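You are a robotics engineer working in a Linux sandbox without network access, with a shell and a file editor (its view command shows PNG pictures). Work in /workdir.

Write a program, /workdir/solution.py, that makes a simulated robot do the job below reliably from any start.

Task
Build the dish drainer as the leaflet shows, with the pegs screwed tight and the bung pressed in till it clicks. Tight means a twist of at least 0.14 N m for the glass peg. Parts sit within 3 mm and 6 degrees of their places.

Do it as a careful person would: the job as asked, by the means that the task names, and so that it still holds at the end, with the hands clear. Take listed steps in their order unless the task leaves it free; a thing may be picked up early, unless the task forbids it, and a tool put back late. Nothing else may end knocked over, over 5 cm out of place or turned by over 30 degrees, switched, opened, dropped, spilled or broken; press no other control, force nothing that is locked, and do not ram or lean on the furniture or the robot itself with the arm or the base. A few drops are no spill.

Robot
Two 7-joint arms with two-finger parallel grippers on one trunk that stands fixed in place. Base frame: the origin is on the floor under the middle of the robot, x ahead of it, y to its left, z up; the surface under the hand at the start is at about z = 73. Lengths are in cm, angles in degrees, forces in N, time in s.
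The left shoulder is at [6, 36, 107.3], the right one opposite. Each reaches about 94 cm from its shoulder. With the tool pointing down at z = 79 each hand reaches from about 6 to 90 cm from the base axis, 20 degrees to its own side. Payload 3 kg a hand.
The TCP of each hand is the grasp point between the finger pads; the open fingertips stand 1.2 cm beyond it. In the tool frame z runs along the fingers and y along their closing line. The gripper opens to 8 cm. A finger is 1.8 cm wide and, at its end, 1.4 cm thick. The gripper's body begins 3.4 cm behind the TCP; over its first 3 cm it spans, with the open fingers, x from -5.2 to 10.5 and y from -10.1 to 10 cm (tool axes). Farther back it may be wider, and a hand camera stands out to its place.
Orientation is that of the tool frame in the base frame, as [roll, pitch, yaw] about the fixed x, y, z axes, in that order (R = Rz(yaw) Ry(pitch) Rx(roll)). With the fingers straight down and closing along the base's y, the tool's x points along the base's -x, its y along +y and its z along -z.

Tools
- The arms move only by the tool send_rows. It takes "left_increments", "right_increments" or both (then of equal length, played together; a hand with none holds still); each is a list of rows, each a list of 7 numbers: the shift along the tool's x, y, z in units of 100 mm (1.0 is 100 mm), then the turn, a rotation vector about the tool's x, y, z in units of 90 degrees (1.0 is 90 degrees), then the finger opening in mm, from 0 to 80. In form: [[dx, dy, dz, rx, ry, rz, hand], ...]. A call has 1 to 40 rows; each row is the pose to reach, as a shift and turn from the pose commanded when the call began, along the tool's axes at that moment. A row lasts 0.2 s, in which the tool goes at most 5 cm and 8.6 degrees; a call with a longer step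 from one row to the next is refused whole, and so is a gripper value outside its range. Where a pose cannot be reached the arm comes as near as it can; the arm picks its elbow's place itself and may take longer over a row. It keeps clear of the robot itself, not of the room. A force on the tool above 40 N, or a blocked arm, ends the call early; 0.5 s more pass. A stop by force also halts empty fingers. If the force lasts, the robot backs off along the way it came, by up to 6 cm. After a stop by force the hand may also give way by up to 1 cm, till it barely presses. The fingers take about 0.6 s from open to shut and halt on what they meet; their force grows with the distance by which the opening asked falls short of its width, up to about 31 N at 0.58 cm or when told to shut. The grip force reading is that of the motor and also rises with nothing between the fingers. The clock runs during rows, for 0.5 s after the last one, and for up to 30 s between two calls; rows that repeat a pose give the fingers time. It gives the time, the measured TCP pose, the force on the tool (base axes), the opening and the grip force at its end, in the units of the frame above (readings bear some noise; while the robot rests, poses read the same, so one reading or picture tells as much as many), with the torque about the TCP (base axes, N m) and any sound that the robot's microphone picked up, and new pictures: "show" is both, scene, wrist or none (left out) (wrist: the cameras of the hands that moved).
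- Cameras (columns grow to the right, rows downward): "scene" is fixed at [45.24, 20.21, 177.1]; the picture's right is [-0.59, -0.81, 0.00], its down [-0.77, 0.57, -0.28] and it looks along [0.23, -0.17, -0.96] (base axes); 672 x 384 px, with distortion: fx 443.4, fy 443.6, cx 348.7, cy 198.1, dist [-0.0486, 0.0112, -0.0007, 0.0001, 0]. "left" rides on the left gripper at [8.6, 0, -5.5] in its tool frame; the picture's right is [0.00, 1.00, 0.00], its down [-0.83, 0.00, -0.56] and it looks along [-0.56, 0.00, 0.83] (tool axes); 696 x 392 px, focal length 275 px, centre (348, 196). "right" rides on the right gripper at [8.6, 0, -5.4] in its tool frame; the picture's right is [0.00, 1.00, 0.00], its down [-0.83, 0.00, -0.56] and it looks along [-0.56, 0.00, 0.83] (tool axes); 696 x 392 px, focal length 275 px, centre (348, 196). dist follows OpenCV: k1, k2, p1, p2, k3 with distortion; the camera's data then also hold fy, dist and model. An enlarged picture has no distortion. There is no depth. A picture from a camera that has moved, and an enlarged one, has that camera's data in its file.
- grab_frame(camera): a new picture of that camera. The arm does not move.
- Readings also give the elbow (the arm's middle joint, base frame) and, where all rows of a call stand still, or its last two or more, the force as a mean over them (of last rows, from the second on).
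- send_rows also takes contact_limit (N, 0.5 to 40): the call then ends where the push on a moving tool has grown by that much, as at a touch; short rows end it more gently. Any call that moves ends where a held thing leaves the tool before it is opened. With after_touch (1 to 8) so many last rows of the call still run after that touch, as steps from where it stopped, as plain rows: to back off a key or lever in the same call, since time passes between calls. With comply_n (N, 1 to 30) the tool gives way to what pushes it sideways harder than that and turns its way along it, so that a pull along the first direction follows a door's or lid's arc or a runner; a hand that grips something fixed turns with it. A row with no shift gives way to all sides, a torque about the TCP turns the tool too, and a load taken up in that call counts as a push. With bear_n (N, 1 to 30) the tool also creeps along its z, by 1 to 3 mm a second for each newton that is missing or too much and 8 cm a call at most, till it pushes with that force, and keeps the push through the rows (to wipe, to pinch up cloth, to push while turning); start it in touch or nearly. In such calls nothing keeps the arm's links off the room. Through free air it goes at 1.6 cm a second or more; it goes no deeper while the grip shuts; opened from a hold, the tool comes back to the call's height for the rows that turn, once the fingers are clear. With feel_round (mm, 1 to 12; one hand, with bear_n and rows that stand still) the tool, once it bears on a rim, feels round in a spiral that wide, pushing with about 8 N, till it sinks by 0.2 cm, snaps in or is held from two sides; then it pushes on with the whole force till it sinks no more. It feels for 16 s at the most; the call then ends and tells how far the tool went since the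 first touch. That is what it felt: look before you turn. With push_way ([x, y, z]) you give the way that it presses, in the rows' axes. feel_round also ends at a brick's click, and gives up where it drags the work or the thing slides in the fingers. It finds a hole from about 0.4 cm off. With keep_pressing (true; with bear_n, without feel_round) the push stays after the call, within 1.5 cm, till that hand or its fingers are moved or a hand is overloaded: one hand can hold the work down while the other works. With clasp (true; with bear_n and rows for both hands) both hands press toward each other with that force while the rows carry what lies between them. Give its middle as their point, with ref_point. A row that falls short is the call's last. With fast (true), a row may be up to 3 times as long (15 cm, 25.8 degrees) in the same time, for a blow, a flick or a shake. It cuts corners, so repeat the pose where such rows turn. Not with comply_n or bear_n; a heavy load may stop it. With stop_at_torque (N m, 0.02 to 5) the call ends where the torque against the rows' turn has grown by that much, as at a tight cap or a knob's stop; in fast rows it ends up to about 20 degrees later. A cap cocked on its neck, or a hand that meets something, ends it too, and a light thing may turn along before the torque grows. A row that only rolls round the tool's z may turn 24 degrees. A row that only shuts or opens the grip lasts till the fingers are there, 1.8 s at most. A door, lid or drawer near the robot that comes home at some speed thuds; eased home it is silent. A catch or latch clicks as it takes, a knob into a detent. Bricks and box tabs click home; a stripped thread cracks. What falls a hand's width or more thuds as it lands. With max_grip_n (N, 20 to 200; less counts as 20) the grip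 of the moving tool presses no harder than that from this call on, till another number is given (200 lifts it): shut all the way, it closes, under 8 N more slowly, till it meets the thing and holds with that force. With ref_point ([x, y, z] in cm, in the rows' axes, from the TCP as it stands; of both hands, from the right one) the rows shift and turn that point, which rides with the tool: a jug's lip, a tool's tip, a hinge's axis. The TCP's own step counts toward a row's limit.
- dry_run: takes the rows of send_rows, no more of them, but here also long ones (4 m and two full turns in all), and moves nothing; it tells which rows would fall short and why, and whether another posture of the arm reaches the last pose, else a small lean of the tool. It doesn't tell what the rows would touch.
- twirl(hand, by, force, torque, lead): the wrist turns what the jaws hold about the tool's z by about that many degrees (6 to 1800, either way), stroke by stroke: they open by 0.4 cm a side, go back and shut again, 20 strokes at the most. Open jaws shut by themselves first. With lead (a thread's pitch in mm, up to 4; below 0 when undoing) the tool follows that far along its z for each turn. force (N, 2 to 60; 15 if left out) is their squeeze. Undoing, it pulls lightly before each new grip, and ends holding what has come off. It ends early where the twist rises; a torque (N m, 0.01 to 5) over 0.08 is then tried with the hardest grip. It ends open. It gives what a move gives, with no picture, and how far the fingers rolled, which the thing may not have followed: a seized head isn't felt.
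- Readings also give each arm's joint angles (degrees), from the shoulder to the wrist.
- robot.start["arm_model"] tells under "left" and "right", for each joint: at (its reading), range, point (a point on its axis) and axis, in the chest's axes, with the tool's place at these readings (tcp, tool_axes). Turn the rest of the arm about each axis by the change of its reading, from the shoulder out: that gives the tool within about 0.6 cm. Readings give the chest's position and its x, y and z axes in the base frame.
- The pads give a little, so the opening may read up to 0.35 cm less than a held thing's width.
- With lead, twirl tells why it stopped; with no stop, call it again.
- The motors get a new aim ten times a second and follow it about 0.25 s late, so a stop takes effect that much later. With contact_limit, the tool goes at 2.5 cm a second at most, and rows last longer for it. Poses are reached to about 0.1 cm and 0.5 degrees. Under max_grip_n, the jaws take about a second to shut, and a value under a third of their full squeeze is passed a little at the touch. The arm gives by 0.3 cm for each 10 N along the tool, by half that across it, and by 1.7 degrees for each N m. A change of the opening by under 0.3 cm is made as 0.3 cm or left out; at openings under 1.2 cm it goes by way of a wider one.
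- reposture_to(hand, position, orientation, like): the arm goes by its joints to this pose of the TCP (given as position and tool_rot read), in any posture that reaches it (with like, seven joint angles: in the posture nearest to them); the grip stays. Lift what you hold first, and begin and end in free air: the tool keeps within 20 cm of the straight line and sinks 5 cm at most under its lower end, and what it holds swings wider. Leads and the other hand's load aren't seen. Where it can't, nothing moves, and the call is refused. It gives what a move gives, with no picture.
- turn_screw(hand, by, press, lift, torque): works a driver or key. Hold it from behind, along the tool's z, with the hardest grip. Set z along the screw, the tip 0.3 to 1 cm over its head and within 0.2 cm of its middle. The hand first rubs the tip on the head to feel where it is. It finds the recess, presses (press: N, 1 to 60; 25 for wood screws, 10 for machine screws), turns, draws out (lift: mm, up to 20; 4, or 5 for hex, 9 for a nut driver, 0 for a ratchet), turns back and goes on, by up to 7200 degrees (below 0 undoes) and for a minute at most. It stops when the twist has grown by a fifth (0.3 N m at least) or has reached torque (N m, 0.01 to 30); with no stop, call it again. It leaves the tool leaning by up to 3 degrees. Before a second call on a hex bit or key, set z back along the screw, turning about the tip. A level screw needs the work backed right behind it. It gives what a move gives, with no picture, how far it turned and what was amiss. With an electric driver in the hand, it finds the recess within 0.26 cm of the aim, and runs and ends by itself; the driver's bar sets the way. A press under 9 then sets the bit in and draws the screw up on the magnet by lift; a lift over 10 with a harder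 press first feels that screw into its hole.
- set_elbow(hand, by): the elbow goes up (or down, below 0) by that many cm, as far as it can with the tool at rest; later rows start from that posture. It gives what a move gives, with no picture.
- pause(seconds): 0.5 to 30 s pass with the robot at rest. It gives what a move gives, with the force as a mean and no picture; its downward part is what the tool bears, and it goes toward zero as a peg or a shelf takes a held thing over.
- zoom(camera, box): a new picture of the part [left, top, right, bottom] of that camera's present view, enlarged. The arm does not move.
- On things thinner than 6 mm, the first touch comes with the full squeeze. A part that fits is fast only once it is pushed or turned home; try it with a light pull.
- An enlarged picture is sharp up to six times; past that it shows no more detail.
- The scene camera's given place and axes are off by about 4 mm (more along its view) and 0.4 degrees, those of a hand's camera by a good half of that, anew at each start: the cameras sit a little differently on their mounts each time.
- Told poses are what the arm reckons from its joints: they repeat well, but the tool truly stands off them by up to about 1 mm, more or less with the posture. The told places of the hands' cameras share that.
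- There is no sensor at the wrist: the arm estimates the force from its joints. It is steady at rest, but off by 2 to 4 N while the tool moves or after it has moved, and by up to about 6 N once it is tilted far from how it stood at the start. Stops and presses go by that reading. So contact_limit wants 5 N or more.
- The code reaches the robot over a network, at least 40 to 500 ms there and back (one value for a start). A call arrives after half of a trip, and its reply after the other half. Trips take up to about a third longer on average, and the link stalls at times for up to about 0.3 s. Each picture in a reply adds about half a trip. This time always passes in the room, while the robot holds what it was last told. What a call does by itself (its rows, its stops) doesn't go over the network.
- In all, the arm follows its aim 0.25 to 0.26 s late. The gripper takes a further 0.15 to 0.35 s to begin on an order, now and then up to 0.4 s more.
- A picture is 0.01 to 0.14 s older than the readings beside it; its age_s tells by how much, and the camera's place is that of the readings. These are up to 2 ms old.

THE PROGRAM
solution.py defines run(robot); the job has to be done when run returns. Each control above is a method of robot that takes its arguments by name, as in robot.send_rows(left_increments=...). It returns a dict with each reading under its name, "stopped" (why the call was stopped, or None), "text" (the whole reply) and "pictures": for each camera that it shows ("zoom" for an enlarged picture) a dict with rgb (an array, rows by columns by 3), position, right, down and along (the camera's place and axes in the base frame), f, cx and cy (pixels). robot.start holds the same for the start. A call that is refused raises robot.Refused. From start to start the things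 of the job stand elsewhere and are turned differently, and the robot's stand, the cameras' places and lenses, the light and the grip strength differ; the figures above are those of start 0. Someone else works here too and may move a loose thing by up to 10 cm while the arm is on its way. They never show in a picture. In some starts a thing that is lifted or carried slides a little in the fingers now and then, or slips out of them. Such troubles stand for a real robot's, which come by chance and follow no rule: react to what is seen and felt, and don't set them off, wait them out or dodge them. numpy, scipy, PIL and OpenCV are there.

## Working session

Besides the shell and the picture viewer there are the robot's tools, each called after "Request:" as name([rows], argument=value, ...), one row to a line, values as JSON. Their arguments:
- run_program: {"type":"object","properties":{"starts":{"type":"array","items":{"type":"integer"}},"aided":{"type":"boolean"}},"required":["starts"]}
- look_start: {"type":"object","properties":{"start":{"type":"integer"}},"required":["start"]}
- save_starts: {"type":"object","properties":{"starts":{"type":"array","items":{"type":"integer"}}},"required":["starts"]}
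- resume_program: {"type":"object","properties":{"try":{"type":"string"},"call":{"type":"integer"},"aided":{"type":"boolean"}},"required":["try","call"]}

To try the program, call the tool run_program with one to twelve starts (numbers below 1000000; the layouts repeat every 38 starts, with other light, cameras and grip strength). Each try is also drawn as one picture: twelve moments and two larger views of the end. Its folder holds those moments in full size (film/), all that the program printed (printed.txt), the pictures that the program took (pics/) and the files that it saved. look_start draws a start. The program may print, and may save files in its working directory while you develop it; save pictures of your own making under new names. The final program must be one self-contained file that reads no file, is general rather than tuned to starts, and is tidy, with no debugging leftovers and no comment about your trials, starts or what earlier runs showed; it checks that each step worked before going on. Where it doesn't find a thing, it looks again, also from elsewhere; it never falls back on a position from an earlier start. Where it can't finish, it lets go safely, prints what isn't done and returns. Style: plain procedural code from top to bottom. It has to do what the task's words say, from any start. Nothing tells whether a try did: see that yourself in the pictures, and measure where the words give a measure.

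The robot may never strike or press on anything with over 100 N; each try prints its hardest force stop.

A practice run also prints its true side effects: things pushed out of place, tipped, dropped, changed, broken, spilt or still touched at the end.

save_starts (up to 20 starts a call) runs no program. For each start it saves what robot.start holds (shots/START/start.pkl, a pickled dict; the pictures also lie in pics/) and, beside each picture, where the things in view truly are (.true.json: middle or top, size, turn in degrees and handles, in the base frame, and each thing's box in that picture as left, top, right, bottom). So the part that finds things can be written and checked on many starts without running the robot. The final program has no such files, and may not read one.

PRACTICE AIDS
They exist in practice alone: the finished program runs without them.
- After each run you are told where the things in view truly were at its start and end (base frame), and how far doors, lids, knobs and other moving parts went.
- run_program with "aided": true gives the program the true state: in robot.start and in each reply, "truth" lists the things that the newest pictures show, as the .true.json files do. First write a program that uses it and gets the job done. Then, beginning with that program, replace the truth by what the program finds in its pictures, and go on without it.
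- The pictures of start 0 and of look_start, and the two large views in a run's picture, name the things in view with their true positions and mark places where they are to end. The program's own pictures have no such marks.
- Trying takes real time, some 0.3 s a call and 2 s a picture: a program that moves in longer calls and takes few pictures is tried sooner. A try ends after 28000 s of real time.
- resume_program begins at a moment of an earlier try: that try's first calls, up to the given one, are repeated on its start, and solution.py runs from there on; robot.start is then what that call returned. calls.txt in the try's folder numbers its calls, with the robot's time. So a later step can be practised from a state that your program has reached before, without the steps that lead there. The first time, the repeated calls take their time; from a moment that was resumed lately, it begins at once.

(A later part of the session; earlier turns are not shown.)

```bash
cd /workdir; cat src/10_head.py src/15_parts.py
```

```text
"""Builds the dish drainer: rails, pegs, hoops, bung, cutlery holder, divider.

Lengths are in cm, angles in degrees, poses are 4 x 4 matrices in the robot's base frame.
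"""
import itertools

import cv2
import numpy as np
from scipy.spatial.transform import Rotation

HANDS = ("left", "right")
UP = np.array([0.0, 0.0, 1.0])
S = {}  # the robot, its last readings and what is known of the things on the table


# ---------------------------------------------------------------- poses

def turn(axis, degrees):
    T = np.eye(4)
    axis = np.eye(3)["xyz".index(axis)] if isinstance(axis, str) else axis
    T[:3, :3] = Rotation.from_rotvec(np.radians(degrees) * axis).as_matrix()
    return T


def shift(x, y, z):
    T = np.eye(4)
    T[:3, 3] = x, y, z
    return T


def inv(T):
    out = np.eye(4)
    out[:3, :3] = T[:3, :3].T
    out[:3, 3] = -T[:3, :3].T @ T[:3, 3]
    return out


def carry(T, points):
    return np.asarray(points, float) @ T[:3, :3].T + T[:3, 3]


def nudge(x):
    """The pose of a shift x[:3] and a rotation vector x[3:]."""
    T = shift(*x[:3])
    T[:3, :3] = Rotation.from_rotvec(np.radians(x[3:6])).as_matrix()
    return T


def as_six(T):
    return np.r_[T[:3, 3], Rotation.from_matrix(T[:3, :3]).as_rotvec(degrees=True)]


def unit(v):
    return v / (np.linalg.norm(v, axis=-1, keepdims=True) + 1e-12)


def angle(a, b):
    return np.degrees(np.arccos(np.clip(unit(a) @ unit(b), -1, 1)))


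def heading(v):
    return np.degrees(np.arctan2(v[1], v[0]))


def wrap(degrees):
    return (degrees + 180) % 360 - 180


DOWN = turn("y", 180)  # the tool pointing down, its camera on the robot's side


# ---------------------------------------------------------------- shapes, as convex sets of corners

def block(xs, ys, zs):
    return np.array(list(itertools.product(xs, ys, zs)), float)


def circle(radius, z, n=32):
    a = np.linspace(0, 2 * np.pi, n, endpoint=False)
    return np.c_[radius * np.cos(a), radius * np.sin(a), np.full(n, z)]


def lathe(*profile):
    return np.vstack([circle(radius, z) for radius, z in profile])


def rounded(half_x, half_y, radius, z):
    a = np.radians(np.add.outer([0, 90, 180, 270], np.linspace(0, 90, 6)))
    x = np.array([[1], [-1], [-1], [1]]) * (half_x - radius) + radius * np.cos(a)
    y = np.array([[1], [1], [-1], [-1]]) * (half_y - radius) + radius * np.sin(a)
    return np.c_[x.ravel(), y.ravel(), np.full(x.size, z)]




# ---------------------------------------------------------------- the kit
# A part's frame has z up as it is fitted, and its origin in the middle of its underside. The base's frame
# has x toward the leaflet and y toward the hoops; its origin lies on the parts board. The board's frame is
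# where the base stood at first.

BOARD_THICKNESS, TRAY_FLOOR = 1.0, 0.6
STUD_X, STUD_Y, STUD_TOP, BOSS_TOP = 5.5, (-6.8, 13.8), 4.5, 1.6
RAIL_TOP = BOSS_TOP + 2.0
HOOP_HOLES = (-6.4, -3.2, 0.0, 3.2, 6.4)
DRAIN = (-5.8, -12.2, 1.57)
FRAME = (2.82, -11.98)
BOARD = block((-14, 16), (-38, 38), (-BOARD_THICKNESS, 0))
TABLE = block((-43, 38), (-60, 60), (-BOARD_THICKNESS,))
WALL_Y = -63.0

DRAIN_RIM = (circle(0.72, DRAIN[2]) + (DRAIN[0], DRAIN[1], 0), UP, "hole")
FRAME_RIM = (rounded(4.33, 2.92, 0.01, 1.75) + (*FRAME, 0), UP, "hole")
BASE = {"pieces": [(np.vstack([rounded(9.5, 16.0, 1.38, z) for z in (0.53, 1.73)]), "white")], "rims": [DRAIN_RIM]}


def walls(x, y, half_x, half_y, thickness, top):
    xs, ys = x + np.array([-half_x, half_x]), y + np.array([-half_y, half_y])
    return ([block((a, a - np.sign(a - x) * thickness), ys, (0, top)) for a in xs]
            + [block(xs, (b, b - np.sign(b - y) * thickness), (0, top)) for b in ys])


TRAY = block((-9.5, 9.5), (-16, 16), (0, TRAY_FLOOR))
ON_BASE = (
    walls(0, 0, 9.5, 16.0, 0.5, 1.75) + walls(*FRAME, 4.65, 3.25, 0.3, 1.75)
    + [lathe((1.3, 0), (1.3, DRAIN[2])) + (DRAIN[0], DRAIN[1], 0)]
    + [lathe((radius, 0), (radius, top)) + (x, y, 0) for x in (STUD_X, -STUD_X) for y in STUD_Y
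       for radius, top in ((0.9, BOSS_TOP), (0.3, STUD_TOP))])
STANDS = {"hoop": [block((x - 1.0, x + 1.0), (19.5, 36.5), (0, 2.0)) for x in (2.5, 13.5)],
          "divider": [block((-8.3, -6.3), (19.8, 25.8), (0, 2.6))],
          "bung": [lathe((1.3, 0), (1.3, 0.9)) + (12.8, -33.5, 0)]}
ON_BOARD = (
    sum(STANDS.values(), [])
    # the pins on which the pegs stand
    + [lathe((0.2, 0), (0.2, 0.6)) + (-10.5 + 5.8 * k, -33.5, 0) for k in range(4)]
    # the leaflet, which leans back, and the wall
    + [block((x, 40), (-22, 22), (0, 1.55 * (x - 17.5))) for x in np.arange(18.3, 36)]
    + [block((-70, 60), (WALL_Y - 20, WALL_Y + 1), (0, 45))])


def hoop_pieces(half=5.5, height=8.23, bend=2.0, rod=0.285):
    path = [(half, 0.0, 0.0)] + [(half - bend + bend * np.cos(a), height - bend + bend * np.sin(a), a)
                                 for a in np.radians(np.linspace(0, 90, 5))]
    path += [(-x, z, np.pi - a) for x, z, a in path[::-1]]
    ring = circle(rod, 0, 12)
    rings = [np.c_[x + ring[:, 0] * np.cos(a), ring[:, 1], z + ring[:, 0] * np.sin(a)] for x, z, a in path]
    return [(np.vstack(rings[i:i + 2]), "dark") for i in range(len(rings) - 1)]


def rail_holes():
    top = [(circle(0.32, 2.0) + (x, 0, 0), UP, "hole") for x in HOOP_HOLES + (-10.3, 10.3)]
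    return top + [(circle(0.32, 0.0) + (x, 0, 0), -UP, "hole") for x in (-10.3, 10.3)]


# rests: the turns from upright in which the part stays put; twins: how many turns about z look alike
UPRIGHT, FLIPPED = np.eye(4), turn("x", 180)
KIT = {
    "rail": {"count": 2, "twins": 2, "rests": [UPRIGHT, turn("x", 90), FLIPPED], "rims": rail_holes(),
             "pieces": [(block((-11.5, 11.5), (-1.1, 1.1), (0, 2.0)), "wood")]},
    "peg": {"count": 4, "twins": 24, "rests": [UPRIGHT, turn("y", 90)],
            "rims": [(circle(0.8, 8.6), UP, "crease")],
            "pieces": [(lathe((0.8, 0), (0.9, 0.9), (0.9, 7.2)), "wood"),
                       (lathe((0.92, 7.2), (0.92, 8.3), (0.8, 8.6)), "mint")]},
    "hoop": {"count": 5, "twins": 2, "rests": [UPRIGHT, turn("x", 90)], "pieces": hoop_pieces()},
    "bung": {"count": 1, "twins": 24, "rests": [UPRIGHT, turn("y", 90), FLIPPED],
             "rims": [(circle(1.04, 2.2), UP, "crease"), (circle(0.58, 0), -UP, "crease")],
             "pieces": [(lathe((0.58, 0), (0.69, 0.12), (0.69, 0.8)), "orange"),
                        (lathe((1.2, 0.8), (1.2, 2.0), (1.04, 2.2)), "orange")]},
    "holder": {"count": 1, "twins": 2, "rests": [UPRIGHT, turn("x", 90), turn("y", 90), FLIPPED],
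               "rims": [(rounded(3.93, 2.54, 0.38, 9.0), UP, "hole")],
               "pieces": [(np.vstack([rounded(4.17, 2.8, 0.66, z) for z in (0, 9.0)]), "green")]},
    "divider": {"count": 1, "twins": 2, "rests": [UPRIGHT, turn("x", 90)],
                "pieces": [(block((-2.45, 2.45), (-0.2, 0.2), (0, 10.4)), "pale")]},
}

# Where a part may be gripped: the point between the pads, the closing line, the part's width there, the fingers'
# opening, their widest slant from the part's z, how many places on the pad may serve, and the grip's cost.
HOLDS = {
    "rail": [((s, 0, 1.2), "y", 2.2, 3.6, 38, 2, (s / 3.5) ** 2) for s in np.arange(-9, 9.1, 1.5)],
    "peg": [((0, 0, 7.2), "y", 1.8, 3.2, 90, 3, 0), ((0, 0, 4.3), "y", 1.8, 3.2, 90, 3, 4)],
    "hoop": ([((s, 0, 8.23), "y", 0.57, 2.0, 38, 1, s ** 2 / 2) for s in (-2, -1, 0, 1, 2)]
             + [((s, 0, 5.2), "x", 0.57, 2.0, 90, 9, 5) for s in (-5.5, 5.5)]),
    "bung": [((0, 0, 1.4), "y", 2.4, 3.6, 180, 7, 0), ((0, 0, 1.4), "y", 2.4, 3.0, 135, 9, 4),
             ((0, 0, 1.1), "z", 2.2, 3.4, 0, 3, 1)],
    "holder": ([((s, 0, 8.1), "y", 5.6, 7.2, 90, 2, abs(s) / 2) for s in (-3, -1.5, 0, 1.5, 3)]
               + [((s, 0, 0.9), "y", 5.6, 7.2, 180, 1, 3) for s in (-3, 0, 3)]
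               + [((s, y, 8.1), "x", 0.3, 2.0, 53, 1, 4) for s in (-4.06, 4.06) for y in (-1.0, 1.0)]),
    "divider": ([((0, 0, 9.9), "x", 4.9, 6.3, 90, 9, 0)]
                + [((s, 0, 9.8), "y", 0.4, 2.0, 53, 2, 4 + abs(s) / 2) for s in (-1.5, 0, 1.5)]),
}


def corners_of(kind):
    return np.vstack([corners for corners, _ in KIT[kind]["pieces"]])


def middle_of(kind):
    return (corners_of(kind).min(0) + corners_of(kind).max(0)) / 2


def pieces_of(part):
    return [carry(part["pose"], corners) for corners, _ in KIT[part["kind"]]["pieces"]]


def centre_of(part):
    return carry(part["pose"], middle_of(part["kind"]))


def resting(kind, rest, x, y, level):
    """The pose of a part that lies turned by `rest` on that level, with its middle over (x, y)."""
    T = rest @ shift(*-middle_of(kind))
    return shift(x, y, level - carry(T, corners_of(kind))[:, 2].min()) @ T
```

```bash
cd /workdir; cat src/20_vision.py src/30_motion.py
```

```text
# ---------------------------------------------------------------- pictures

# hue of each material against white, as log red/green and log blue/green, and the spread of each
HUES = {"wood": (0.32, -0.50, 0.20, 0.20), "mint": (-0.30, -0.18, 0.10, 0.10), "green": (-0.42, -0.27, 0.19, 0.19),
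        "orange": (0.75, -0.80, 0.24, 0.50), "board": (-0.14, 0.10, 0.07, 0.07), "white": (0.0, 0.0, 0.08, 0.08)}


def camera_pose(picture):
    T = shift(*picture["position"])
    T[:3, :3] = Rotation.from_matrix(np.c_[picture["right"], picture["down"], picture["along"]]).as_matrix()
    return T


def make_view(hand, picture, width):
    """A picture together with the tool pose and finger opening at which it was taken."""
    return {"hand": hand, "rgb": picture["rgb"].astype(np.float32), "f": picture["f"], "width": width,
            "centre": np.array([picture["cx"], picture["cy"]]) - 0.5,
            "tool": camera_pose(picture) @ inv(S["told_mount"][hand])}


def eye(view):
    return view["tool"] @ S["mount"][view["hand"]]


def project(view, points, camera=None):
    q = carry(inv(eye(view) if camera is None else camera), points)
    return view["centre"] + view["f"] * q[..., :2] / np.maximum(q[..., 2:], 0.5)


def on_level(view, pixels, z):
    """Where the rays through these pixels meet the level z."""
    camera = eye(view)
    flat = (np.asarray(pixels, float) - view["centre"]) / view["f"]
    rays = np.concatenate([flat, np.ones_like(flat[..., :1])], -1) @ camera[:3, :3].T
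    return camera[:3, 3] + rays * (z - camera[2, 3]) / np.minimum(rays[..., 2:], -1e-3)


def white_level(rgb):
    """The colour of the table top, the largest bright area above the fingers."""
    pixels = rgb[:260].reshape(-1, 3).astype(float) + 2
    return np.median(pixels[pixels.sum(1) > np.percentile(pixels.sum(1), 75)], axis=0)


def likeness(hand, rgb, material):
    """How much these colours look like the material, from 0 to 1."""
    c = (rgb + 2) / S["white"][hand]
    level = c[..., 1]
    red, blue = np.log(c[..., 0] / level), np.log(c[..., 2] / level)
    if material == "dark":
        return np.clip((0.45 - c.max(-1)) / 0.15, 0, 1) * np.exp(-(np.hypot(red, blue) / 0.25) ** 4)
    a, b, spread_a, spread_b = HUES[material]
    like = np.exp(-0.7 * np.hypot((red - a) / spread_a, (blue - b) / spread_b) ** 4)
    if material == "white":
        like = like * np.clip((level - 0.3) / 0.15, 0, 1)
    return like


def mask_of(view, material):
    if material not in view:
        rgb = cv2.GaussianBlur(view["rgb"], (0, 0), 0.8)
        view[material] = likeness(view["hand"], rgb, material)
        if material == "dark":  # a rod is darker than what lies on both sides of it, a shadow is not
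            around = cv2.morphologyEx(rgb.sum(2), cv2.MORPH_CLOSE, np.ones((int(view["f"] / 40) * 2 + 1,) * 2))
            view[material] *= np.clip((0.8 - rgb.sum(2) / (around + 1)) / 0.2, 0, 1)
    return view[material]


def hull_of(view, corners):
    pixels = project(view, corners).astype(np.float32)
    order = cv2.convexHull(pixels, returnPoints=False).ravel()
    return pixels[order], order


def paint(view, pieces, grow=0):
    """The pixels that these convex pieces cover."""
    canvas = np.zeros(view["rgb"].shape[:2], np.uint8)
    for corners in pieces:
        if carry(inv(eye(view)), corners)[:, 2].max() > 1:
            cv2.fillConvexPoly(canvas, np.round(hull_of(view, corners)[0] * 4).astype(np.int32), 1, shift=2)
    return cv2.dilate(canvas, np.ones((2 * grow + 1,) * 2, np.uint8)) if grow else canvas


def sample(image, pixels, fill=0):
    pixels = np.asarray(pixels, np.float32)
    out = cv2.remap(image, pixels.reshape(len(pixels), -1, 2), None, cv2.INTER_LINEAR,
                    borderMode=cv2.BORDER_CONSTANT, borderValue=fill)
    return out.reshape(pixels.shape[:-1] + image.shape[2:])


def finger_pieces(width):
    """Pads, finger ends and finger roots, in the tool's frame."""
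    pieces = []
    for side in (-1, 1):
        def slab(y0, y1, z):
            return block((-0.9, 0.9), (side * (width / 2 + y0), side * (width / 2 + y1)), (z,))
        pieces += [np.vstack([slab(0.05, 1.4, 1.2), slab(0.05, 1.4, -0.6)]),
                   np.vstack([slab(0.8, 1.5, -0.6), slab(1.5, 3.0, -3.4)])]
    return pieces


def hidden_mask(view, others=(), grow=4):
    fingers = [carry(view["tool"], piece) for piece in finger_pieces(view["width"])]
    return paint(view, fingers + list(others), grow)


# ---------------------------------------------------------------- fitting shapes to edges

def walk(view, T, starts, ends, inside, gap=7.0):
    """Points about `gap` pixels apart along segments, with their normals away from the pixel `inside`."""
    a, b = project(view, carry(T, starts)), project(view, carry(T, ends))
    length = np.minimum(np.linalg.norm(b - a, axis=1), 3000) + 1e-9
    reached = np.r_[0, np.cumsum(length)]
    at = np.arange(gap / 2, reached[-1], gap)
    k = np.searchsorted(reached, at) - 1
    share = ((at - reached[k]) / length[k])[:, None]
    depth_a, depth_b = (np.maximum(carry(inv(eye(view)) @ T, p[k])[:, 2:], 0.5) for p in (starts, ends))
    share = share * depth_a / (share * depth_a + (1 - share) * depth_b)
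    normals = unit((b - a)[k] @ np.array([[0, 1], [-1, 0]]))
    normals *= np.sign(np.sum(normals * (a[k] - inside), axis=1))[:, None]
    return starts[k] + share * (ends[k] - starts[k]), normals


def outline(view, shape, T, hidden):
    """The shape's visible outline and the rims of its holes: (points, normals, material) in groups."""
    groups = []
    pieces = [carry(T, corners) for corners, _ in shape["pieces"]]
    distances = [np.linalg.norm(piece.mean(0) - eye(view)[:3, 3]) for piece in pieces]
    for i, (corners, material) in enumerate(shape["pieces"]):
        if material is None:
            continue
        hull, order = hull_of(view, pieces[i])
        points, normals = walk(view, T, corners[order], corners[np.roll(order, -1)], hull.mean(0))
        if len(points):
            covered = paint(view, [pieces[j] for j, (_, its) in enumerate(shape["pieces"])
                                   if j != i and (its == material or distances[j] < distances[i])])
            keep = sample(covered, project(view, carry(T, points)) + 2.5 * normals) == 0
            groups.append((points[keep], normals[keep], material))
    for rim, facing, material in shape.get("rims", ()):
        if unit(eye(view)[:3, 3] - carry(T, rim.mean(0))) @ T[:3, :3] @ facing > 0.3:
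            middle = project(view, carry(T, rim.mean(0)))
            groups.append(walk(view, T, rim, np.roll(rim, -1, 0), middle, 4.0) + (material,))
    visible = []
    for points, normals, material in groups:
        if len(points):
            world = carry(T, points)
            pixels = project(view, world)
            keep = (sample(hidden, pixels, 1) == 0) & (carry(inv(eye(view)), world)[:, 2] > 2)
            keep &= np.all((pixels > 5) & (pixels < np.array(hidden.shape[::-1]) - 6), axis=1)
            if material == "white":  # it shows against the board, not against the table
                behind = carry(inv(S["board"]), on_level(view, pixels + 4 * normals, S["board"][2, 3]))
                keep &= np.all((behind > BOARD.min(0))[:, :2] & (behind < BOARD.max(0))[:, :2], axis=1)
            if keep.any():
                visible.append((points[keep], normals[keep], material))
    return visible


def find_edges(view, pixels, normals, material, reach):
    """Offsets along the normals to the edge that has the material on its inner side; nan where there is none."""
    steps = np.arange(-reach - 3, reach + 3.01, 0.5)
    across = normals @ np.array([[0, 1], [-1, 0]])
    grid = (pixels[:, None, None] + steps[:, None, None] * normals[:, None, None]
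            + np.array([-1.5, 0, 1.5])[:, None] * across[:, None, None])
    colours = sample(view["rgb"], np.clip(grid, 0, np.array(view["rgb"].shape[1::-1]) - 1)).mean(2)
    inner, outer = colours[:, :-12], colours[:, 12:]
    rise = np.sum((colours[:, 8:-4] - colours[:, 4:-8]) * unit(outer - inner), -1)
    brighter = np.log((outer.sum(-1) + 9) / (inner.sum(-1) + 9))
    if material == "hole":
        gate = np.clip(brighter / 0.15, 0, 1)
    elif material == "dark":
        gate = np.clip(brighter / 0.15, 0, 1) * likeness(view["hand"], inner, "dark")
    elif material == "white":
        gate = np.clip(-brighter / 0.15, 0, 1) * likeness(view["hand"], inner, "white")
    elif material == "crease":
        gate = 1.0
    elif material == "pale":
        gate = likeness(view["hand"], inner, "white")
    else:
        gate = likeness(view["hand"], inner, material) * (1 - 0.8 * likeness(view["hand"], outer, material))
    strength = rise * gate / S["white"][view["hand"]][1]
    rows = np.arange(len(pixels))
    best = np.argmax(strength * np.exp(-0.5 * (steps[6:-6] / reach) ** 2), axis=1)
    found = strength[rows, best] > 0.03
    for _ in range(3):
        best = np.clip(best, 1, rise.shape[1] - 2)
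        best = best - 1 + np.argmax([rise[rows, best - 1], rise[rows, best], rise[rows, best + 1]], axis=0)
    found &= (best > 0) & (best < rise.shape[1] - 1)
    best = np.clip(best, 1, rise.shape[1] - 2)
    low, peak, high = rise[rows, best - 1], rise[rows, best], rise[rows, best + 1]
    vertex = np.clip(0.5 * (high - low) / np.maximum(2 * peak - low - high, 1e-6), -1, 1)
    return np.where(found, steps[6:-6][best] + 0.5 * vertex, np.nan)


def match(view, groups, T, reach):
    """Pairs outline points with edges: (points, normals, the edges' places along the normals)."""
    points, normals, places = [np.zeros((0, 3))], [np.zeros((0, 2))], [np.zeros(0)]
    for p, n, material in groups:
        pixels = project(view, carry(T, p))
        points.append(p)
        normals.append(n)
        places.append(np.sum(pixels * n, 1) + find_edges(view, pixels, n, material, reach))
    return np.vstack(points), np.vstack(normals), np.concatenate(places)


def misses(view, pairs, T, camera=None):
    points, normals, places = pairs
    return np.sum(project(view, carry(T, points), camera) * normals, 1) - places


def solve(errors, x, spread, scale):
    """Robust least squares on pixel errors, with x drawn toward zero by its spread."""
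    for _ in range(3):
        r = errors(x)
        seen = np.isfinite(r)
        J = np.stack([(errors(x + 1e-3 * e) - r)[seen] / 1e-3 for e in np.eye(len(x))], 1)
        weights = 1 / (1 + (r[seen] / scale) ** 2) ** 2
        x = x - np.linalg.solve(J.T * weights @ J + np.diag(spread ** -2.0),
                                J.T @ (weights * r[seen]) + x / spread ** 2)
    return x


def fit(shape, T, views, spread, play=0.5, pivot=None, others=()):
    """Moves the pose T, by about `play` at most, till the shape's edges lie on those in the views.

    `spread` is how far it may shift along and turn about the axes of `pivot`. Returns the pose and the
    share of the outline that found its edge."""
    pivot = shift(*T[:3, 3]) if pivot is None else pivot
    spread = np.maximum(spread, 1e-4)
    hidden = [hidden_mask(view, others) for view in views]

    def posed(x):
        return pivot @ nudge(x) @ inv(pivot) @ T

    def errors(x):
        return np.concatenate([misses(view, p, posed(x)) for view, p in zip(views, pairs)])

    x = np.zeros(6)
    scale = np.mean([view["f"] / np.linalg.norm(eye(view)[:3, 3] - pivot[:3, 3]) for view in views])
    for share in (1.0, 1.0, 0.5, 0.25, 0.0, 0.0):
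        reach = round(max(3, max(share * play, 0.08) * scale))
        pairs = [match(view, outline(view, shape, posed(x), mask), posed(x), reach)
                 for view, mask in zip(views, hidden)]
        x = solve(errors, x, spread, 0.5 * reach)
    last = errors(x)
    for view, p in zip(views, pairs): draw(view, p, posed(x))  # dbg
    return posed(x), np.sum(np.abs(last) < max(1.2, 0.065 * scale)) / max(len(last), 15)




# ---------------------------------------------------------------- moving

UPPER_ARM, FOREARM = 32.66, 39.28


def side_of(hand):
    return 1 if hand == "left" else -1


def other(hand):
    return HANDS[hand == "left"]


def reading(hand, name):
    return np.array(S["reply"][hand + "_" + name])


def tool(hand):
    T = shift(*reading(hand, "position"))
    T[:3, :3] = Rotation.from_euler("xyz", reading(hand, "tool_rot"), degrees=True).as_matrix()
    return T


def facing(position, yaw=0, lean=0):
    """A tool pose; with lean above 0 the fingers point away from the camera's side."""
    return shift(*position) @ turn("z", yaw) @ turn("y", -lean) @ DOWN


def raised(T, by):
    return shift(0, 0, by) @ T


def posture(hand, T):
    """The arm, elbow up, at tool poses T: the wrist from the shoulder, the forearm's direction, the wrist's
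    bend, and its roll from the middle of its range."""
    z = T[..., :3, 2]
    flange = T[..., :3, 3] - 20.7 * z - S["shoulder"][hand]
    forearm = flange
    for _ in range(3):
        outward = unit(forearm - z * np.sum(forearm * z, -1, keepdims=True))
        wrist = flange - 8.8 * outward
        span = np.linalg.norm(wrist, axis=-1)
        dip = np.arccos(np.clip((span ** 2 + FOREARM ** 2 - UPPER_ARM ** 2) / (2 * span * FOREARM), -1, 1))
        slope = (np.arcsin(wrist[..., 2] / span) - dip - np.radians(12.1))[..., None]
        forearm = unit(wrist * (1, 1, 0)) * np.cos(slope) + UP * np.sin(slope)
    bend = np.degrees(np.arccos(np.clip(np.sum(forearm * z, -1), -1, 1)))
    bend *= np.sign(np.sum(outward * np.cross(np.cross(forearm, UP), z), -1))
    roll = np.degrees(np.arctan2(-np.sum(outward * T[..., :3, 1], -1), -np.sum(outward * T[..., :3, 0], -1)))
    return wrist, forearm, bend, wrap(roll + 45 * side_of(hand))


def strain(hand, T):
    """What it costs the arm to hold the tool at T; infinite where it can't."""
    wrist, _, bend, roll = posture(hand, T)
    span = np.linalg.norm(wrist, axis=-1)
    sideways = np.sum(T[..., :3, 2] * np.cross(UP, unit(wrist * (1, 1, 0))), -1)
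    # the elbow swings out to the side from which the tool leans
    along = (span ** 2 + UPPER_ARM ** 2 - FOREARM ** 2) / (2 * span)
    swing = np.sqrt(np.maximum(UPPER_ARM ** 2 - along ** 2, 0)) * sideways
    elbow_y = S["shoulder"][hand][1] + (along * wrist[..., 1] - swing * wrist[..., 0]) / span
    cost = (np.maximum(span - 68, 0) ** 2 / 3 + np.maximum(30 - bend, 0) / 8 + np.abs(swing) / 10
            + np.abs(roll - 45 * side_of(hand)) / 200 + np.maximum(np.abs(roll) - 125, 0) / 15)
    fine = (span < 71.2) & (span > 28) & (bend > 12) & (np.abs(roll) < 148)
    return np.where(fine & (elbow_y > S["board"][1, 3] + WALL_Y + 15), cost, np.inf)


def lean_and_yaw(hand, T):
    """Splits a tool pose into its lean, as a rotation vector, and its yaw within the wrist's range."""
    lean = unit(np.cross(-UP, T[:3, 2])) * angle(-UP, T[:3, 2])
    yaw = heading((inv(nudge(np.r_[0, 0, 0, lean])) @ T @ DOWN)[:3, 0])
    about = heading(T[:3, 3] - S["shoulder"][hand]) + posture(hand, T)[3] - 45 * side_of(hand)
    return np.r_[T[:3, 3], lean, about + wrap(yaw - about)]


def line(hand, start, end, step=4.0, swing=7.0):
    """Evenly spaced tool poses after `start`, up to `end`."""
    a, b = lean_and_yaw(hand, start), lean_and_yaw(hand, end)
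    d = b - a
    n = int(max(np.linalg.norm(d[:3]) / step, np.linalg.norm(d[3:]) / swing)) + 1
    return [nudge(x[:6]) @ turn("z", x[6]) @ DOWN for x in a + np.arange(1, n + 1)[:, None] * d / n]


def send(hand, poses, opening=None, **options):
    """Plays tool poses as rows. Returns whether the call ran to its end."""
    if opening is not None:
        S["opening"][hand] = opening
    start = tool(hand)
    while poses:
        rows = [as_six(inv(start) @ T) for T in poses[:40]]
        rows = list(itertools.takewhile(lambda x: np.linalg.norm(x[3:]) < 160, rows))
        increments = [list(x / (10, 10, 10, 90, 90, 90)) + [10 * S["opening"][hand]] for x in rows]
        S["reply"] = S["robot"].send_rows(**{hand + "_increments": increments}, **options)
        S["clicks"] += "heard: snap" in S["reply"]["text"]
        start, poses = poses[len(rows) - 1], poses[len(rows):]
        told(hand, len(rows), options, start)  # dbg
        if S["reply"]["stopped"]:
            return False
    return True


def move(hand, T, opening=None, step=4.0, **options):
    return send(hand, line(hand, tool(hand), T, step), opening, **options)


def grip(hand, opening):
    send(hand, [tool(hand)], opening)
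    return float(reading(hand, "width"))


def ease(hand):
    """Takes the weight off what the hand presses on."""
    if not S["reply"]["stopped"]:
        move(hand, raised(tool(hand), 0.04 * max(reading(hand, "contact_force")[2] - 2, 0)))


def push(hand, force, depth):
    """Goes straight down, by about that depth at the most, till it meets that force."""
    move(hand, raised(tool(hand), -depth - 0.05 * force - 0.2), step=0.12, contact_limit=force)
    ease(hand)


def tuck(hand):
    """Raises an elbow that has wandered out to one side."""
    left = np.cross(UP, unit(posture(hand, tool(hand))[0] * (1, 1, 0)))
    if abs((reading(hand, "elbow") - S["shoulder"][hand]) @ left) > 4:
        S["reply"] = S["robot"].set_elbow(hand=hand, by=20)
        told(hand, 0, "set_elbow", tool(hand))  # dbg
```

```bash
cd /workdir; cat src/35_room.py src/40_look.py
```

```text
# ---------------------------------------------------------------- keeping clear of things

CELL, MAP_CORNER = 0.2, np.float32([10, -90])
HAND_BOXES = [  # body, clamp, camera (two), its stalk, flange; in the tool's frame
    ((-3.1, 3.1), (-10.1, 10.1), (-9.9, -3.4)), ((-5.3, -3.1), (-2.6, 2.6), (-9.9, -4.6)),
    ((7.0, 9.7), (-2.0, 2.0), (-8.5, -5.0)), ((9.7, 10.6), (-2.0, 2.0), (-8.5, -5.7)),
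    ((3.1, 7.0), (-1.0, 1.0), (-9.0, -6.0)), ((-5.3, 5.3), (-5.3, 5.3), (-20.0, -10.0))]


def skin(box, gap):
    """Points on the faces of a box, but for its rear one."""
    points = block(*[np.linspace(a, b, int(abs(b - a) / gap) + 2) for a, b in box])
    return points[np.any(points == points.max(0), axis=1) | np.any((points == points.min(0))[:, :2], axis=1)]


HAND_SKIN = np.vstack([skin(box, 0.9) for box in HAND_BOXES[:-1]] + [skin(HAND_BOXES[-1], 1.8)])
JOINT_SKIN = lathe((0, -7), (2, -6.7), (4, -5.7), (5.5, -4.3), (7, 0))[::2]


def hand_points(opening):
    roots = [skin(((-1, 1), (side * (opening / 2 + a), side * (opening / 2 + b)), z), 0.7) for side in (-1, 1)
             for a, b, z in ((0.8, 2.2, (-2.0, -0.6)), (1.2, 3.0, (-3.4, -2.0)))]
    ends = [skin(((-0.9, 0.9), (side * opening / 2, side * (opening / 2 + 1.4)), (-0.6, 1.2)), 0.7) for side in (-1, 1)]
    return np.vstack([HAND_SKIN] + roots + ends)


def filling(kind):
    """Points all through a part, its corners among them."""
    chance = np.random.default_rng(0)
    points = [corners_of(kind)]
    for corners, _ in KIT[kind]["pieces"]:
        a, b = corners[chance.integers(len(corners), size=(2, 600 // len(KIT[kind]["pieces"])))]
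        points.append(a + chance.random((len(a), 1)) * (b - a))
    return np.vstack(points)


def relief(pieces, grow=0):
    """A map of heights: the table, the board and the base's floor, and these convex pieces."""
    heights = np.full((600, 900), S["board"][2, 3] - BOARD_THICKNESS, np.float32)
    pieces = [carry(S["board"], BOARD), carry(S["base"], TRAY)] + pieces
    for piece in sorted(pieces, key=lambda corners: corners[:, 2].max()):
        cells = ((piece[:, :2] - MAP_CORNER) / CELL)[:, ::-1].astype(np.float32)
        cv2.fillConvexPoly(heights, np.round(cv2.convexHull(cells)).astype(np.int32), float(piece[:, 2].max()))
    return cv2.dilate(heights, np.ones((2 * grow + 1,) * 2, np.uint8))


def standing(*without):
    """The parts whose places are known, but for these and those in a hand."""
    return [part for part in S["parts"] if part["pose"] is not None
            and not any(part is gone for gone in without + tuple(S["held"].values()))]


def silhouettes(*without):
    return [piece for part in standing(*without) for piece in pieces_of(part)]


def surroundings(*without, grow=1):
    fixed = [carry(S["base"], piece) for piece in ON_BASE] + [carry(S["board"], piece) for piece in ON_BOARD]
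    return relief(fixed + silhouettes(*without), grow)


def level_at(heights, points):
    cells = (np.float32(points[..., :2]) - MAP_CORNER) / np.float32(CELL) + np.float32(0.5)
    return np.take(heights, cells[..., 0].astype(np.int32) * heights.shape[1] + cells[..., 1].astype(np.int32),
                   mode="clip")


def headroom(heights, points):
    return np.min(points[..., 2] - level_at(heights, points), -1)


def room(hand, T, points, heights):
    """For each tool pose of T, how far the wrist and these points of the tool's frame are above things."""
    wrist, forearm = posture(hand, T)[:2]
    arm = np.concatenate([(S["shoulder"][hand] + wrist - back * forearm)[:, None] + JOINT_SKIN for back in (0, 12)], 1)
    points = np.float32(np.c_[points, np.ones(len(points))].T)
    free = [headroom(heights, (np.float32(T[k:k + 50, :3]) @ points).transpose(0, 2, 1)) for k in range(0, len(T), 50)]
    return np.minimum(headroom(heights, arm), np.concatenate(free))


def travel(hand, target, opening=None, margin=1.5):
    """Goes to the target: up, across and down where something stands in the way."""
    tuck(hand)
    start, part = tool(hand), S["held"].get(hand)
    points = hand_points(max(S["opening"][hand], opening or 0))
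    if part:
        points = np.vstack([points, carry(part["in_hand"], filling(part["kind"]))])
    way = np.array([start] + line(hand, start, target, 1.0, 4.0))
    short = margin - room(hand, way, points, surroundings(grow=4))
    stops = [target]
    if short.max() > 0:
        level = min(np.max((way[:, 2, 3] + short)[short > 0]), S["board"][2, 3] + 32)
        stops = [raised(T, max(level - T[2, 3], 0)) for T in (start, target)] + stops
    poses = []
    for a, b in zip([start] + stops, stops):
        if not np.allclose(a, b):
            poses += line(hand, a, b, *((4.5, 8.0) if part else (7.0, 16.0)))
            poses.append(b)
    return send(hand, poses, opening, **({} if part else {"fast": True}))


def park(hand):
    place = np.array([53, S["board"][1, 3] + 43 * side_of(hand), S["board"][2, 3] + 29])
    if np.linalg.norm(tool(hand)[:3, 3] - place) > 3:
        travel(hand, facing(place))


def bring_in(hand, target, opening=None):
    """Travels with one hand, once the other is out of the way."""
    park(other(hand))
    return travel(hand, target, opening)


# ---------------------------------------------------------------- looking

def snap(hand, box=(0, 0, 696, 392)):
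    picture = S["robot"].zoom(camera=hand, box=[int(round(b)) for b in box])["pictures"]["zoom"]
    view = make_view(hand, picture, float(reading(hand, "width")))
    keep(view)  # dbg
    return view


def look(hand, points, most=4.0):
    """A picture that is enlarged, by `most` at the most, to show these points."""
    size = np.array([696, 392])
    whole = {"hand": hand, "tool": tool(hand), "f": S["focal"][hand], "centre": size / 2}
    pixels = np.clip(project(whole, points), 0, size)
    low, high = pixels.min(0), pixels.max(0)
    half = size / 2 * np.clip(np.max((high - low + 30) / size), 1 / most, 1)
    middle = np.clip((low + high) / 2, half, size - half)
    return snap(hand, np.r_[middle - half, middle + half])


def viewpoint(hand, target, distance, yaw=0, lean=0):
    """The tool pose at which the camera has the target in the middle of its picture."""
    T = facing((0, 0, 0), yaw, lean)
    return shift(*(target - carry(T @ S["mount"][hand], (0, 0, distance)))) @ T


def find_base(view):
    """The base's pose, or None: where a white rim of its size has the blue-grey board all round it."""
    chance = np.random.default_rng(0)
    hidden = hidden_mask(view) > 0
    board, white = mask_of(view, "board"), mask_of(view, "white")
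    contrast = np.where(hidden, 0, board - white).astype(np.float32)
    along = np.linspace(0, 1, 8)[:, None, None]
    corners = block((-1, 1), (-1, 1), (1,))[[0, 1, 3, 2]]
    ring = (corners + along * (np.roll(corners, 1, 0) - corners)).reshape(-1, 3)
    points = np.vstack([ring * (10.7, 17.2, 1.2), ring * (8.7, 15.2, 1.2), ring * (4, 10, 1.2)])
    weights = np.repeat([1, -0.7, -0.3], len(ring)) / len(ring)
    x = np.zeros((1, 6))
    for scale in 0.5 ** np.arange(6):
        x = np.repeat(x, 6000 // len(x), 0)
        x[:, [0, 1, 5]] += chance.uniform(-1, 1, (len(x), 3)) * scale * np.array([14, 14, 25])
        T = S["base"] @ poses_of(UPRIGHT, x)
        pixels = np.clip(project(view, points @ T[:, :3, :3].transpose(0, 2, 1) + T[:, None, :3, 3]), -9, 999)
        x = x[np.argsort(-sample(contrast, pixels) @ weights)[:20]]
    if not S["mapped"]:
        S["board"] = S["base"] @ nudge(x[0])
    T, quality = fit(BASE, S["base"] @ nudge(x[0]), [view], [2, 2, 0.5, 0, 0, 3], 1.2)
    note("find base q%.2f" % quality, as_six(T))  # dbg
    return T if quality > 0.5 else None


def pad_edges(view, reach):
    """Pairs the edges of the black finger pads, whose places are known, with those in the view."""
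    groups = []
    for side in (-1, 1):
        def at(x, y, z):
            return np.array([[x, side * (view["width"] / 2 + y), z]])
        for start, end, inside in ((at(0.865, 0.94, -0.3), at(0.865, 0.94, 0.7), at(0.865, 0.5, 0)),
                                   (at(-0.7, 0.8, -0.577), at(0.7, 0.8, -0.577), at(0, 0.5, -0.577)),
                                   (at(0.865, 0.35, 0.964), at(0.865, 0.85, 0.964), at(0.865, 0.5, 0)),
                                   (at(-0.852, 0.35, -0.556), at(-0.852, 0.75, -0.556), at(0, 0.5, -0.577))):
            points, normals = walk(view, view["tool"], start, end, project(view, carry(view["tool"], inside[0])), 5)
            pixels = project(view, carry(view["tool"], points))
            keep = np.all((pixels > 5) & (pixels < np.array(view["rgb"].shape[1::-1]) - 6), axis=1)
            if keep.any():
                groups.append((points[keep], normals[keep], "dark"))
    return match(view, groups, view["tool"], reach)


def calibrate(hand, base_views, pad_views):
    """Finds where the hand's camera truly sits, and the base's pose, from the base's outline and the pads."""
    told, guess = S["told_mount"][hand], S["base"]
    spread = np.r_[[0.5] * 3, [0.4] * 3, 1, 1, 0.5, 0.03, 0.03, 2, [0.04] * 6 * len(base_views)]
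    x = np.zeros(len(spread))

    def base_in(k, x):
        wobble = base_views[k]["tool"] @ nudge(x[12 + 6 * k:18 + 6 * k]) @ inv(base_views[k]["tool"])
        return wobble @ guess @ nudge(x[6:12])

    def errors(x):
        mount = told @ nudge(x[:6])
        return np.concatenate(
            [misses(v, p, base_in(k, x), v["tool"] @ mount) for k, (v, p) in enumerate(zip(base_views, on_base))]
            + [0.5 * misses(v, p, v["tool"], v["tool"] @ mount) for v, p in zip(pad_views, on_pads)])

    for reach, pad_reach in ((16, 0), (10, 0), (6, 0), (4, 0), (4, 20), (4, 20), (3, 10), (3, 10), (3, 5), (3, 4)):
        S["mount"][hand] = told @ nudge(x[:6])
        on_base = [match(v, outline(v, BASE, base_in(k, x), hidden_mask(v)), base_in(k, x), reach)
                   for k, v in enumerate(base_views)]
        on_pads = [pad_edges(v, pad_reach) for v in pad_views if pad_reach]
        x = solve(errors, x, spread, 0.4 * max(reach, pad_reach / 2))
    S["mount"][hand] = told @ nudge(x[:6])
    note("calibrated", hand, x[:6], "base", as_six(guess @ nudge(x[6:12])), np.mean(np.abs(errors(x)) < 1))  # dbg
    return guess @ nudge(x[6:12]), np.mean(np.abs(errors(x)) < 1)


def learn_camera(hand):
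    side = side_of(hand)
    base_views, pad_views = [], []
    for yaw, lean, offset, distance in ((25, 8, 8, 25), (0, 0, 4, 27), (-35, -5, 6, 27)):
        target = carry(S["base"], (0, side * offset, BOSS_TOP))
        bring_in(hand, viewpoint(hand, target, distance, side * yaw, lean), 8.0)
        base_views.append(snap(hand, (80, 45, 616, 347)))
        if yaw == 0:
            pad_views += [snap(hand, (150, 235, 330, 345)), snap(hand, (366, 235, 546, 345))]
    grip(hand, 4.0)
    pad_views.append(snap(hand, (218, 220, 478, 366)))
    return calibrate(hand, base_views, pad_views)


def wake(robot):
    """Takes in the start's readings."""
    S.update(robot=robot, reply=robot.start, opening={}, shoulder={}, told_mount={},
             mount={}, white={}, focal={}, held={}, parts=[], grips={}, clicks=0, mapped=False)
    chest = np.array(robot.start["chest axes"]).T
    for hand in HANDS:
        picture = robot.start["pictures"][hand]
        S["opening"][hand] = 8.0
        S["shoulder"][hand] = robot.start["chest position"] + chest @ robot.start["arm_model"][hand]["point"][0]
        S["mount"][hand] = S["told_mount"][hand] = inv(tool(hand)) @ camera_pose(picture)
        S["white"][hand], S["focal"][hand] = white_level(picture["rgb"]), picture["f"]
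```

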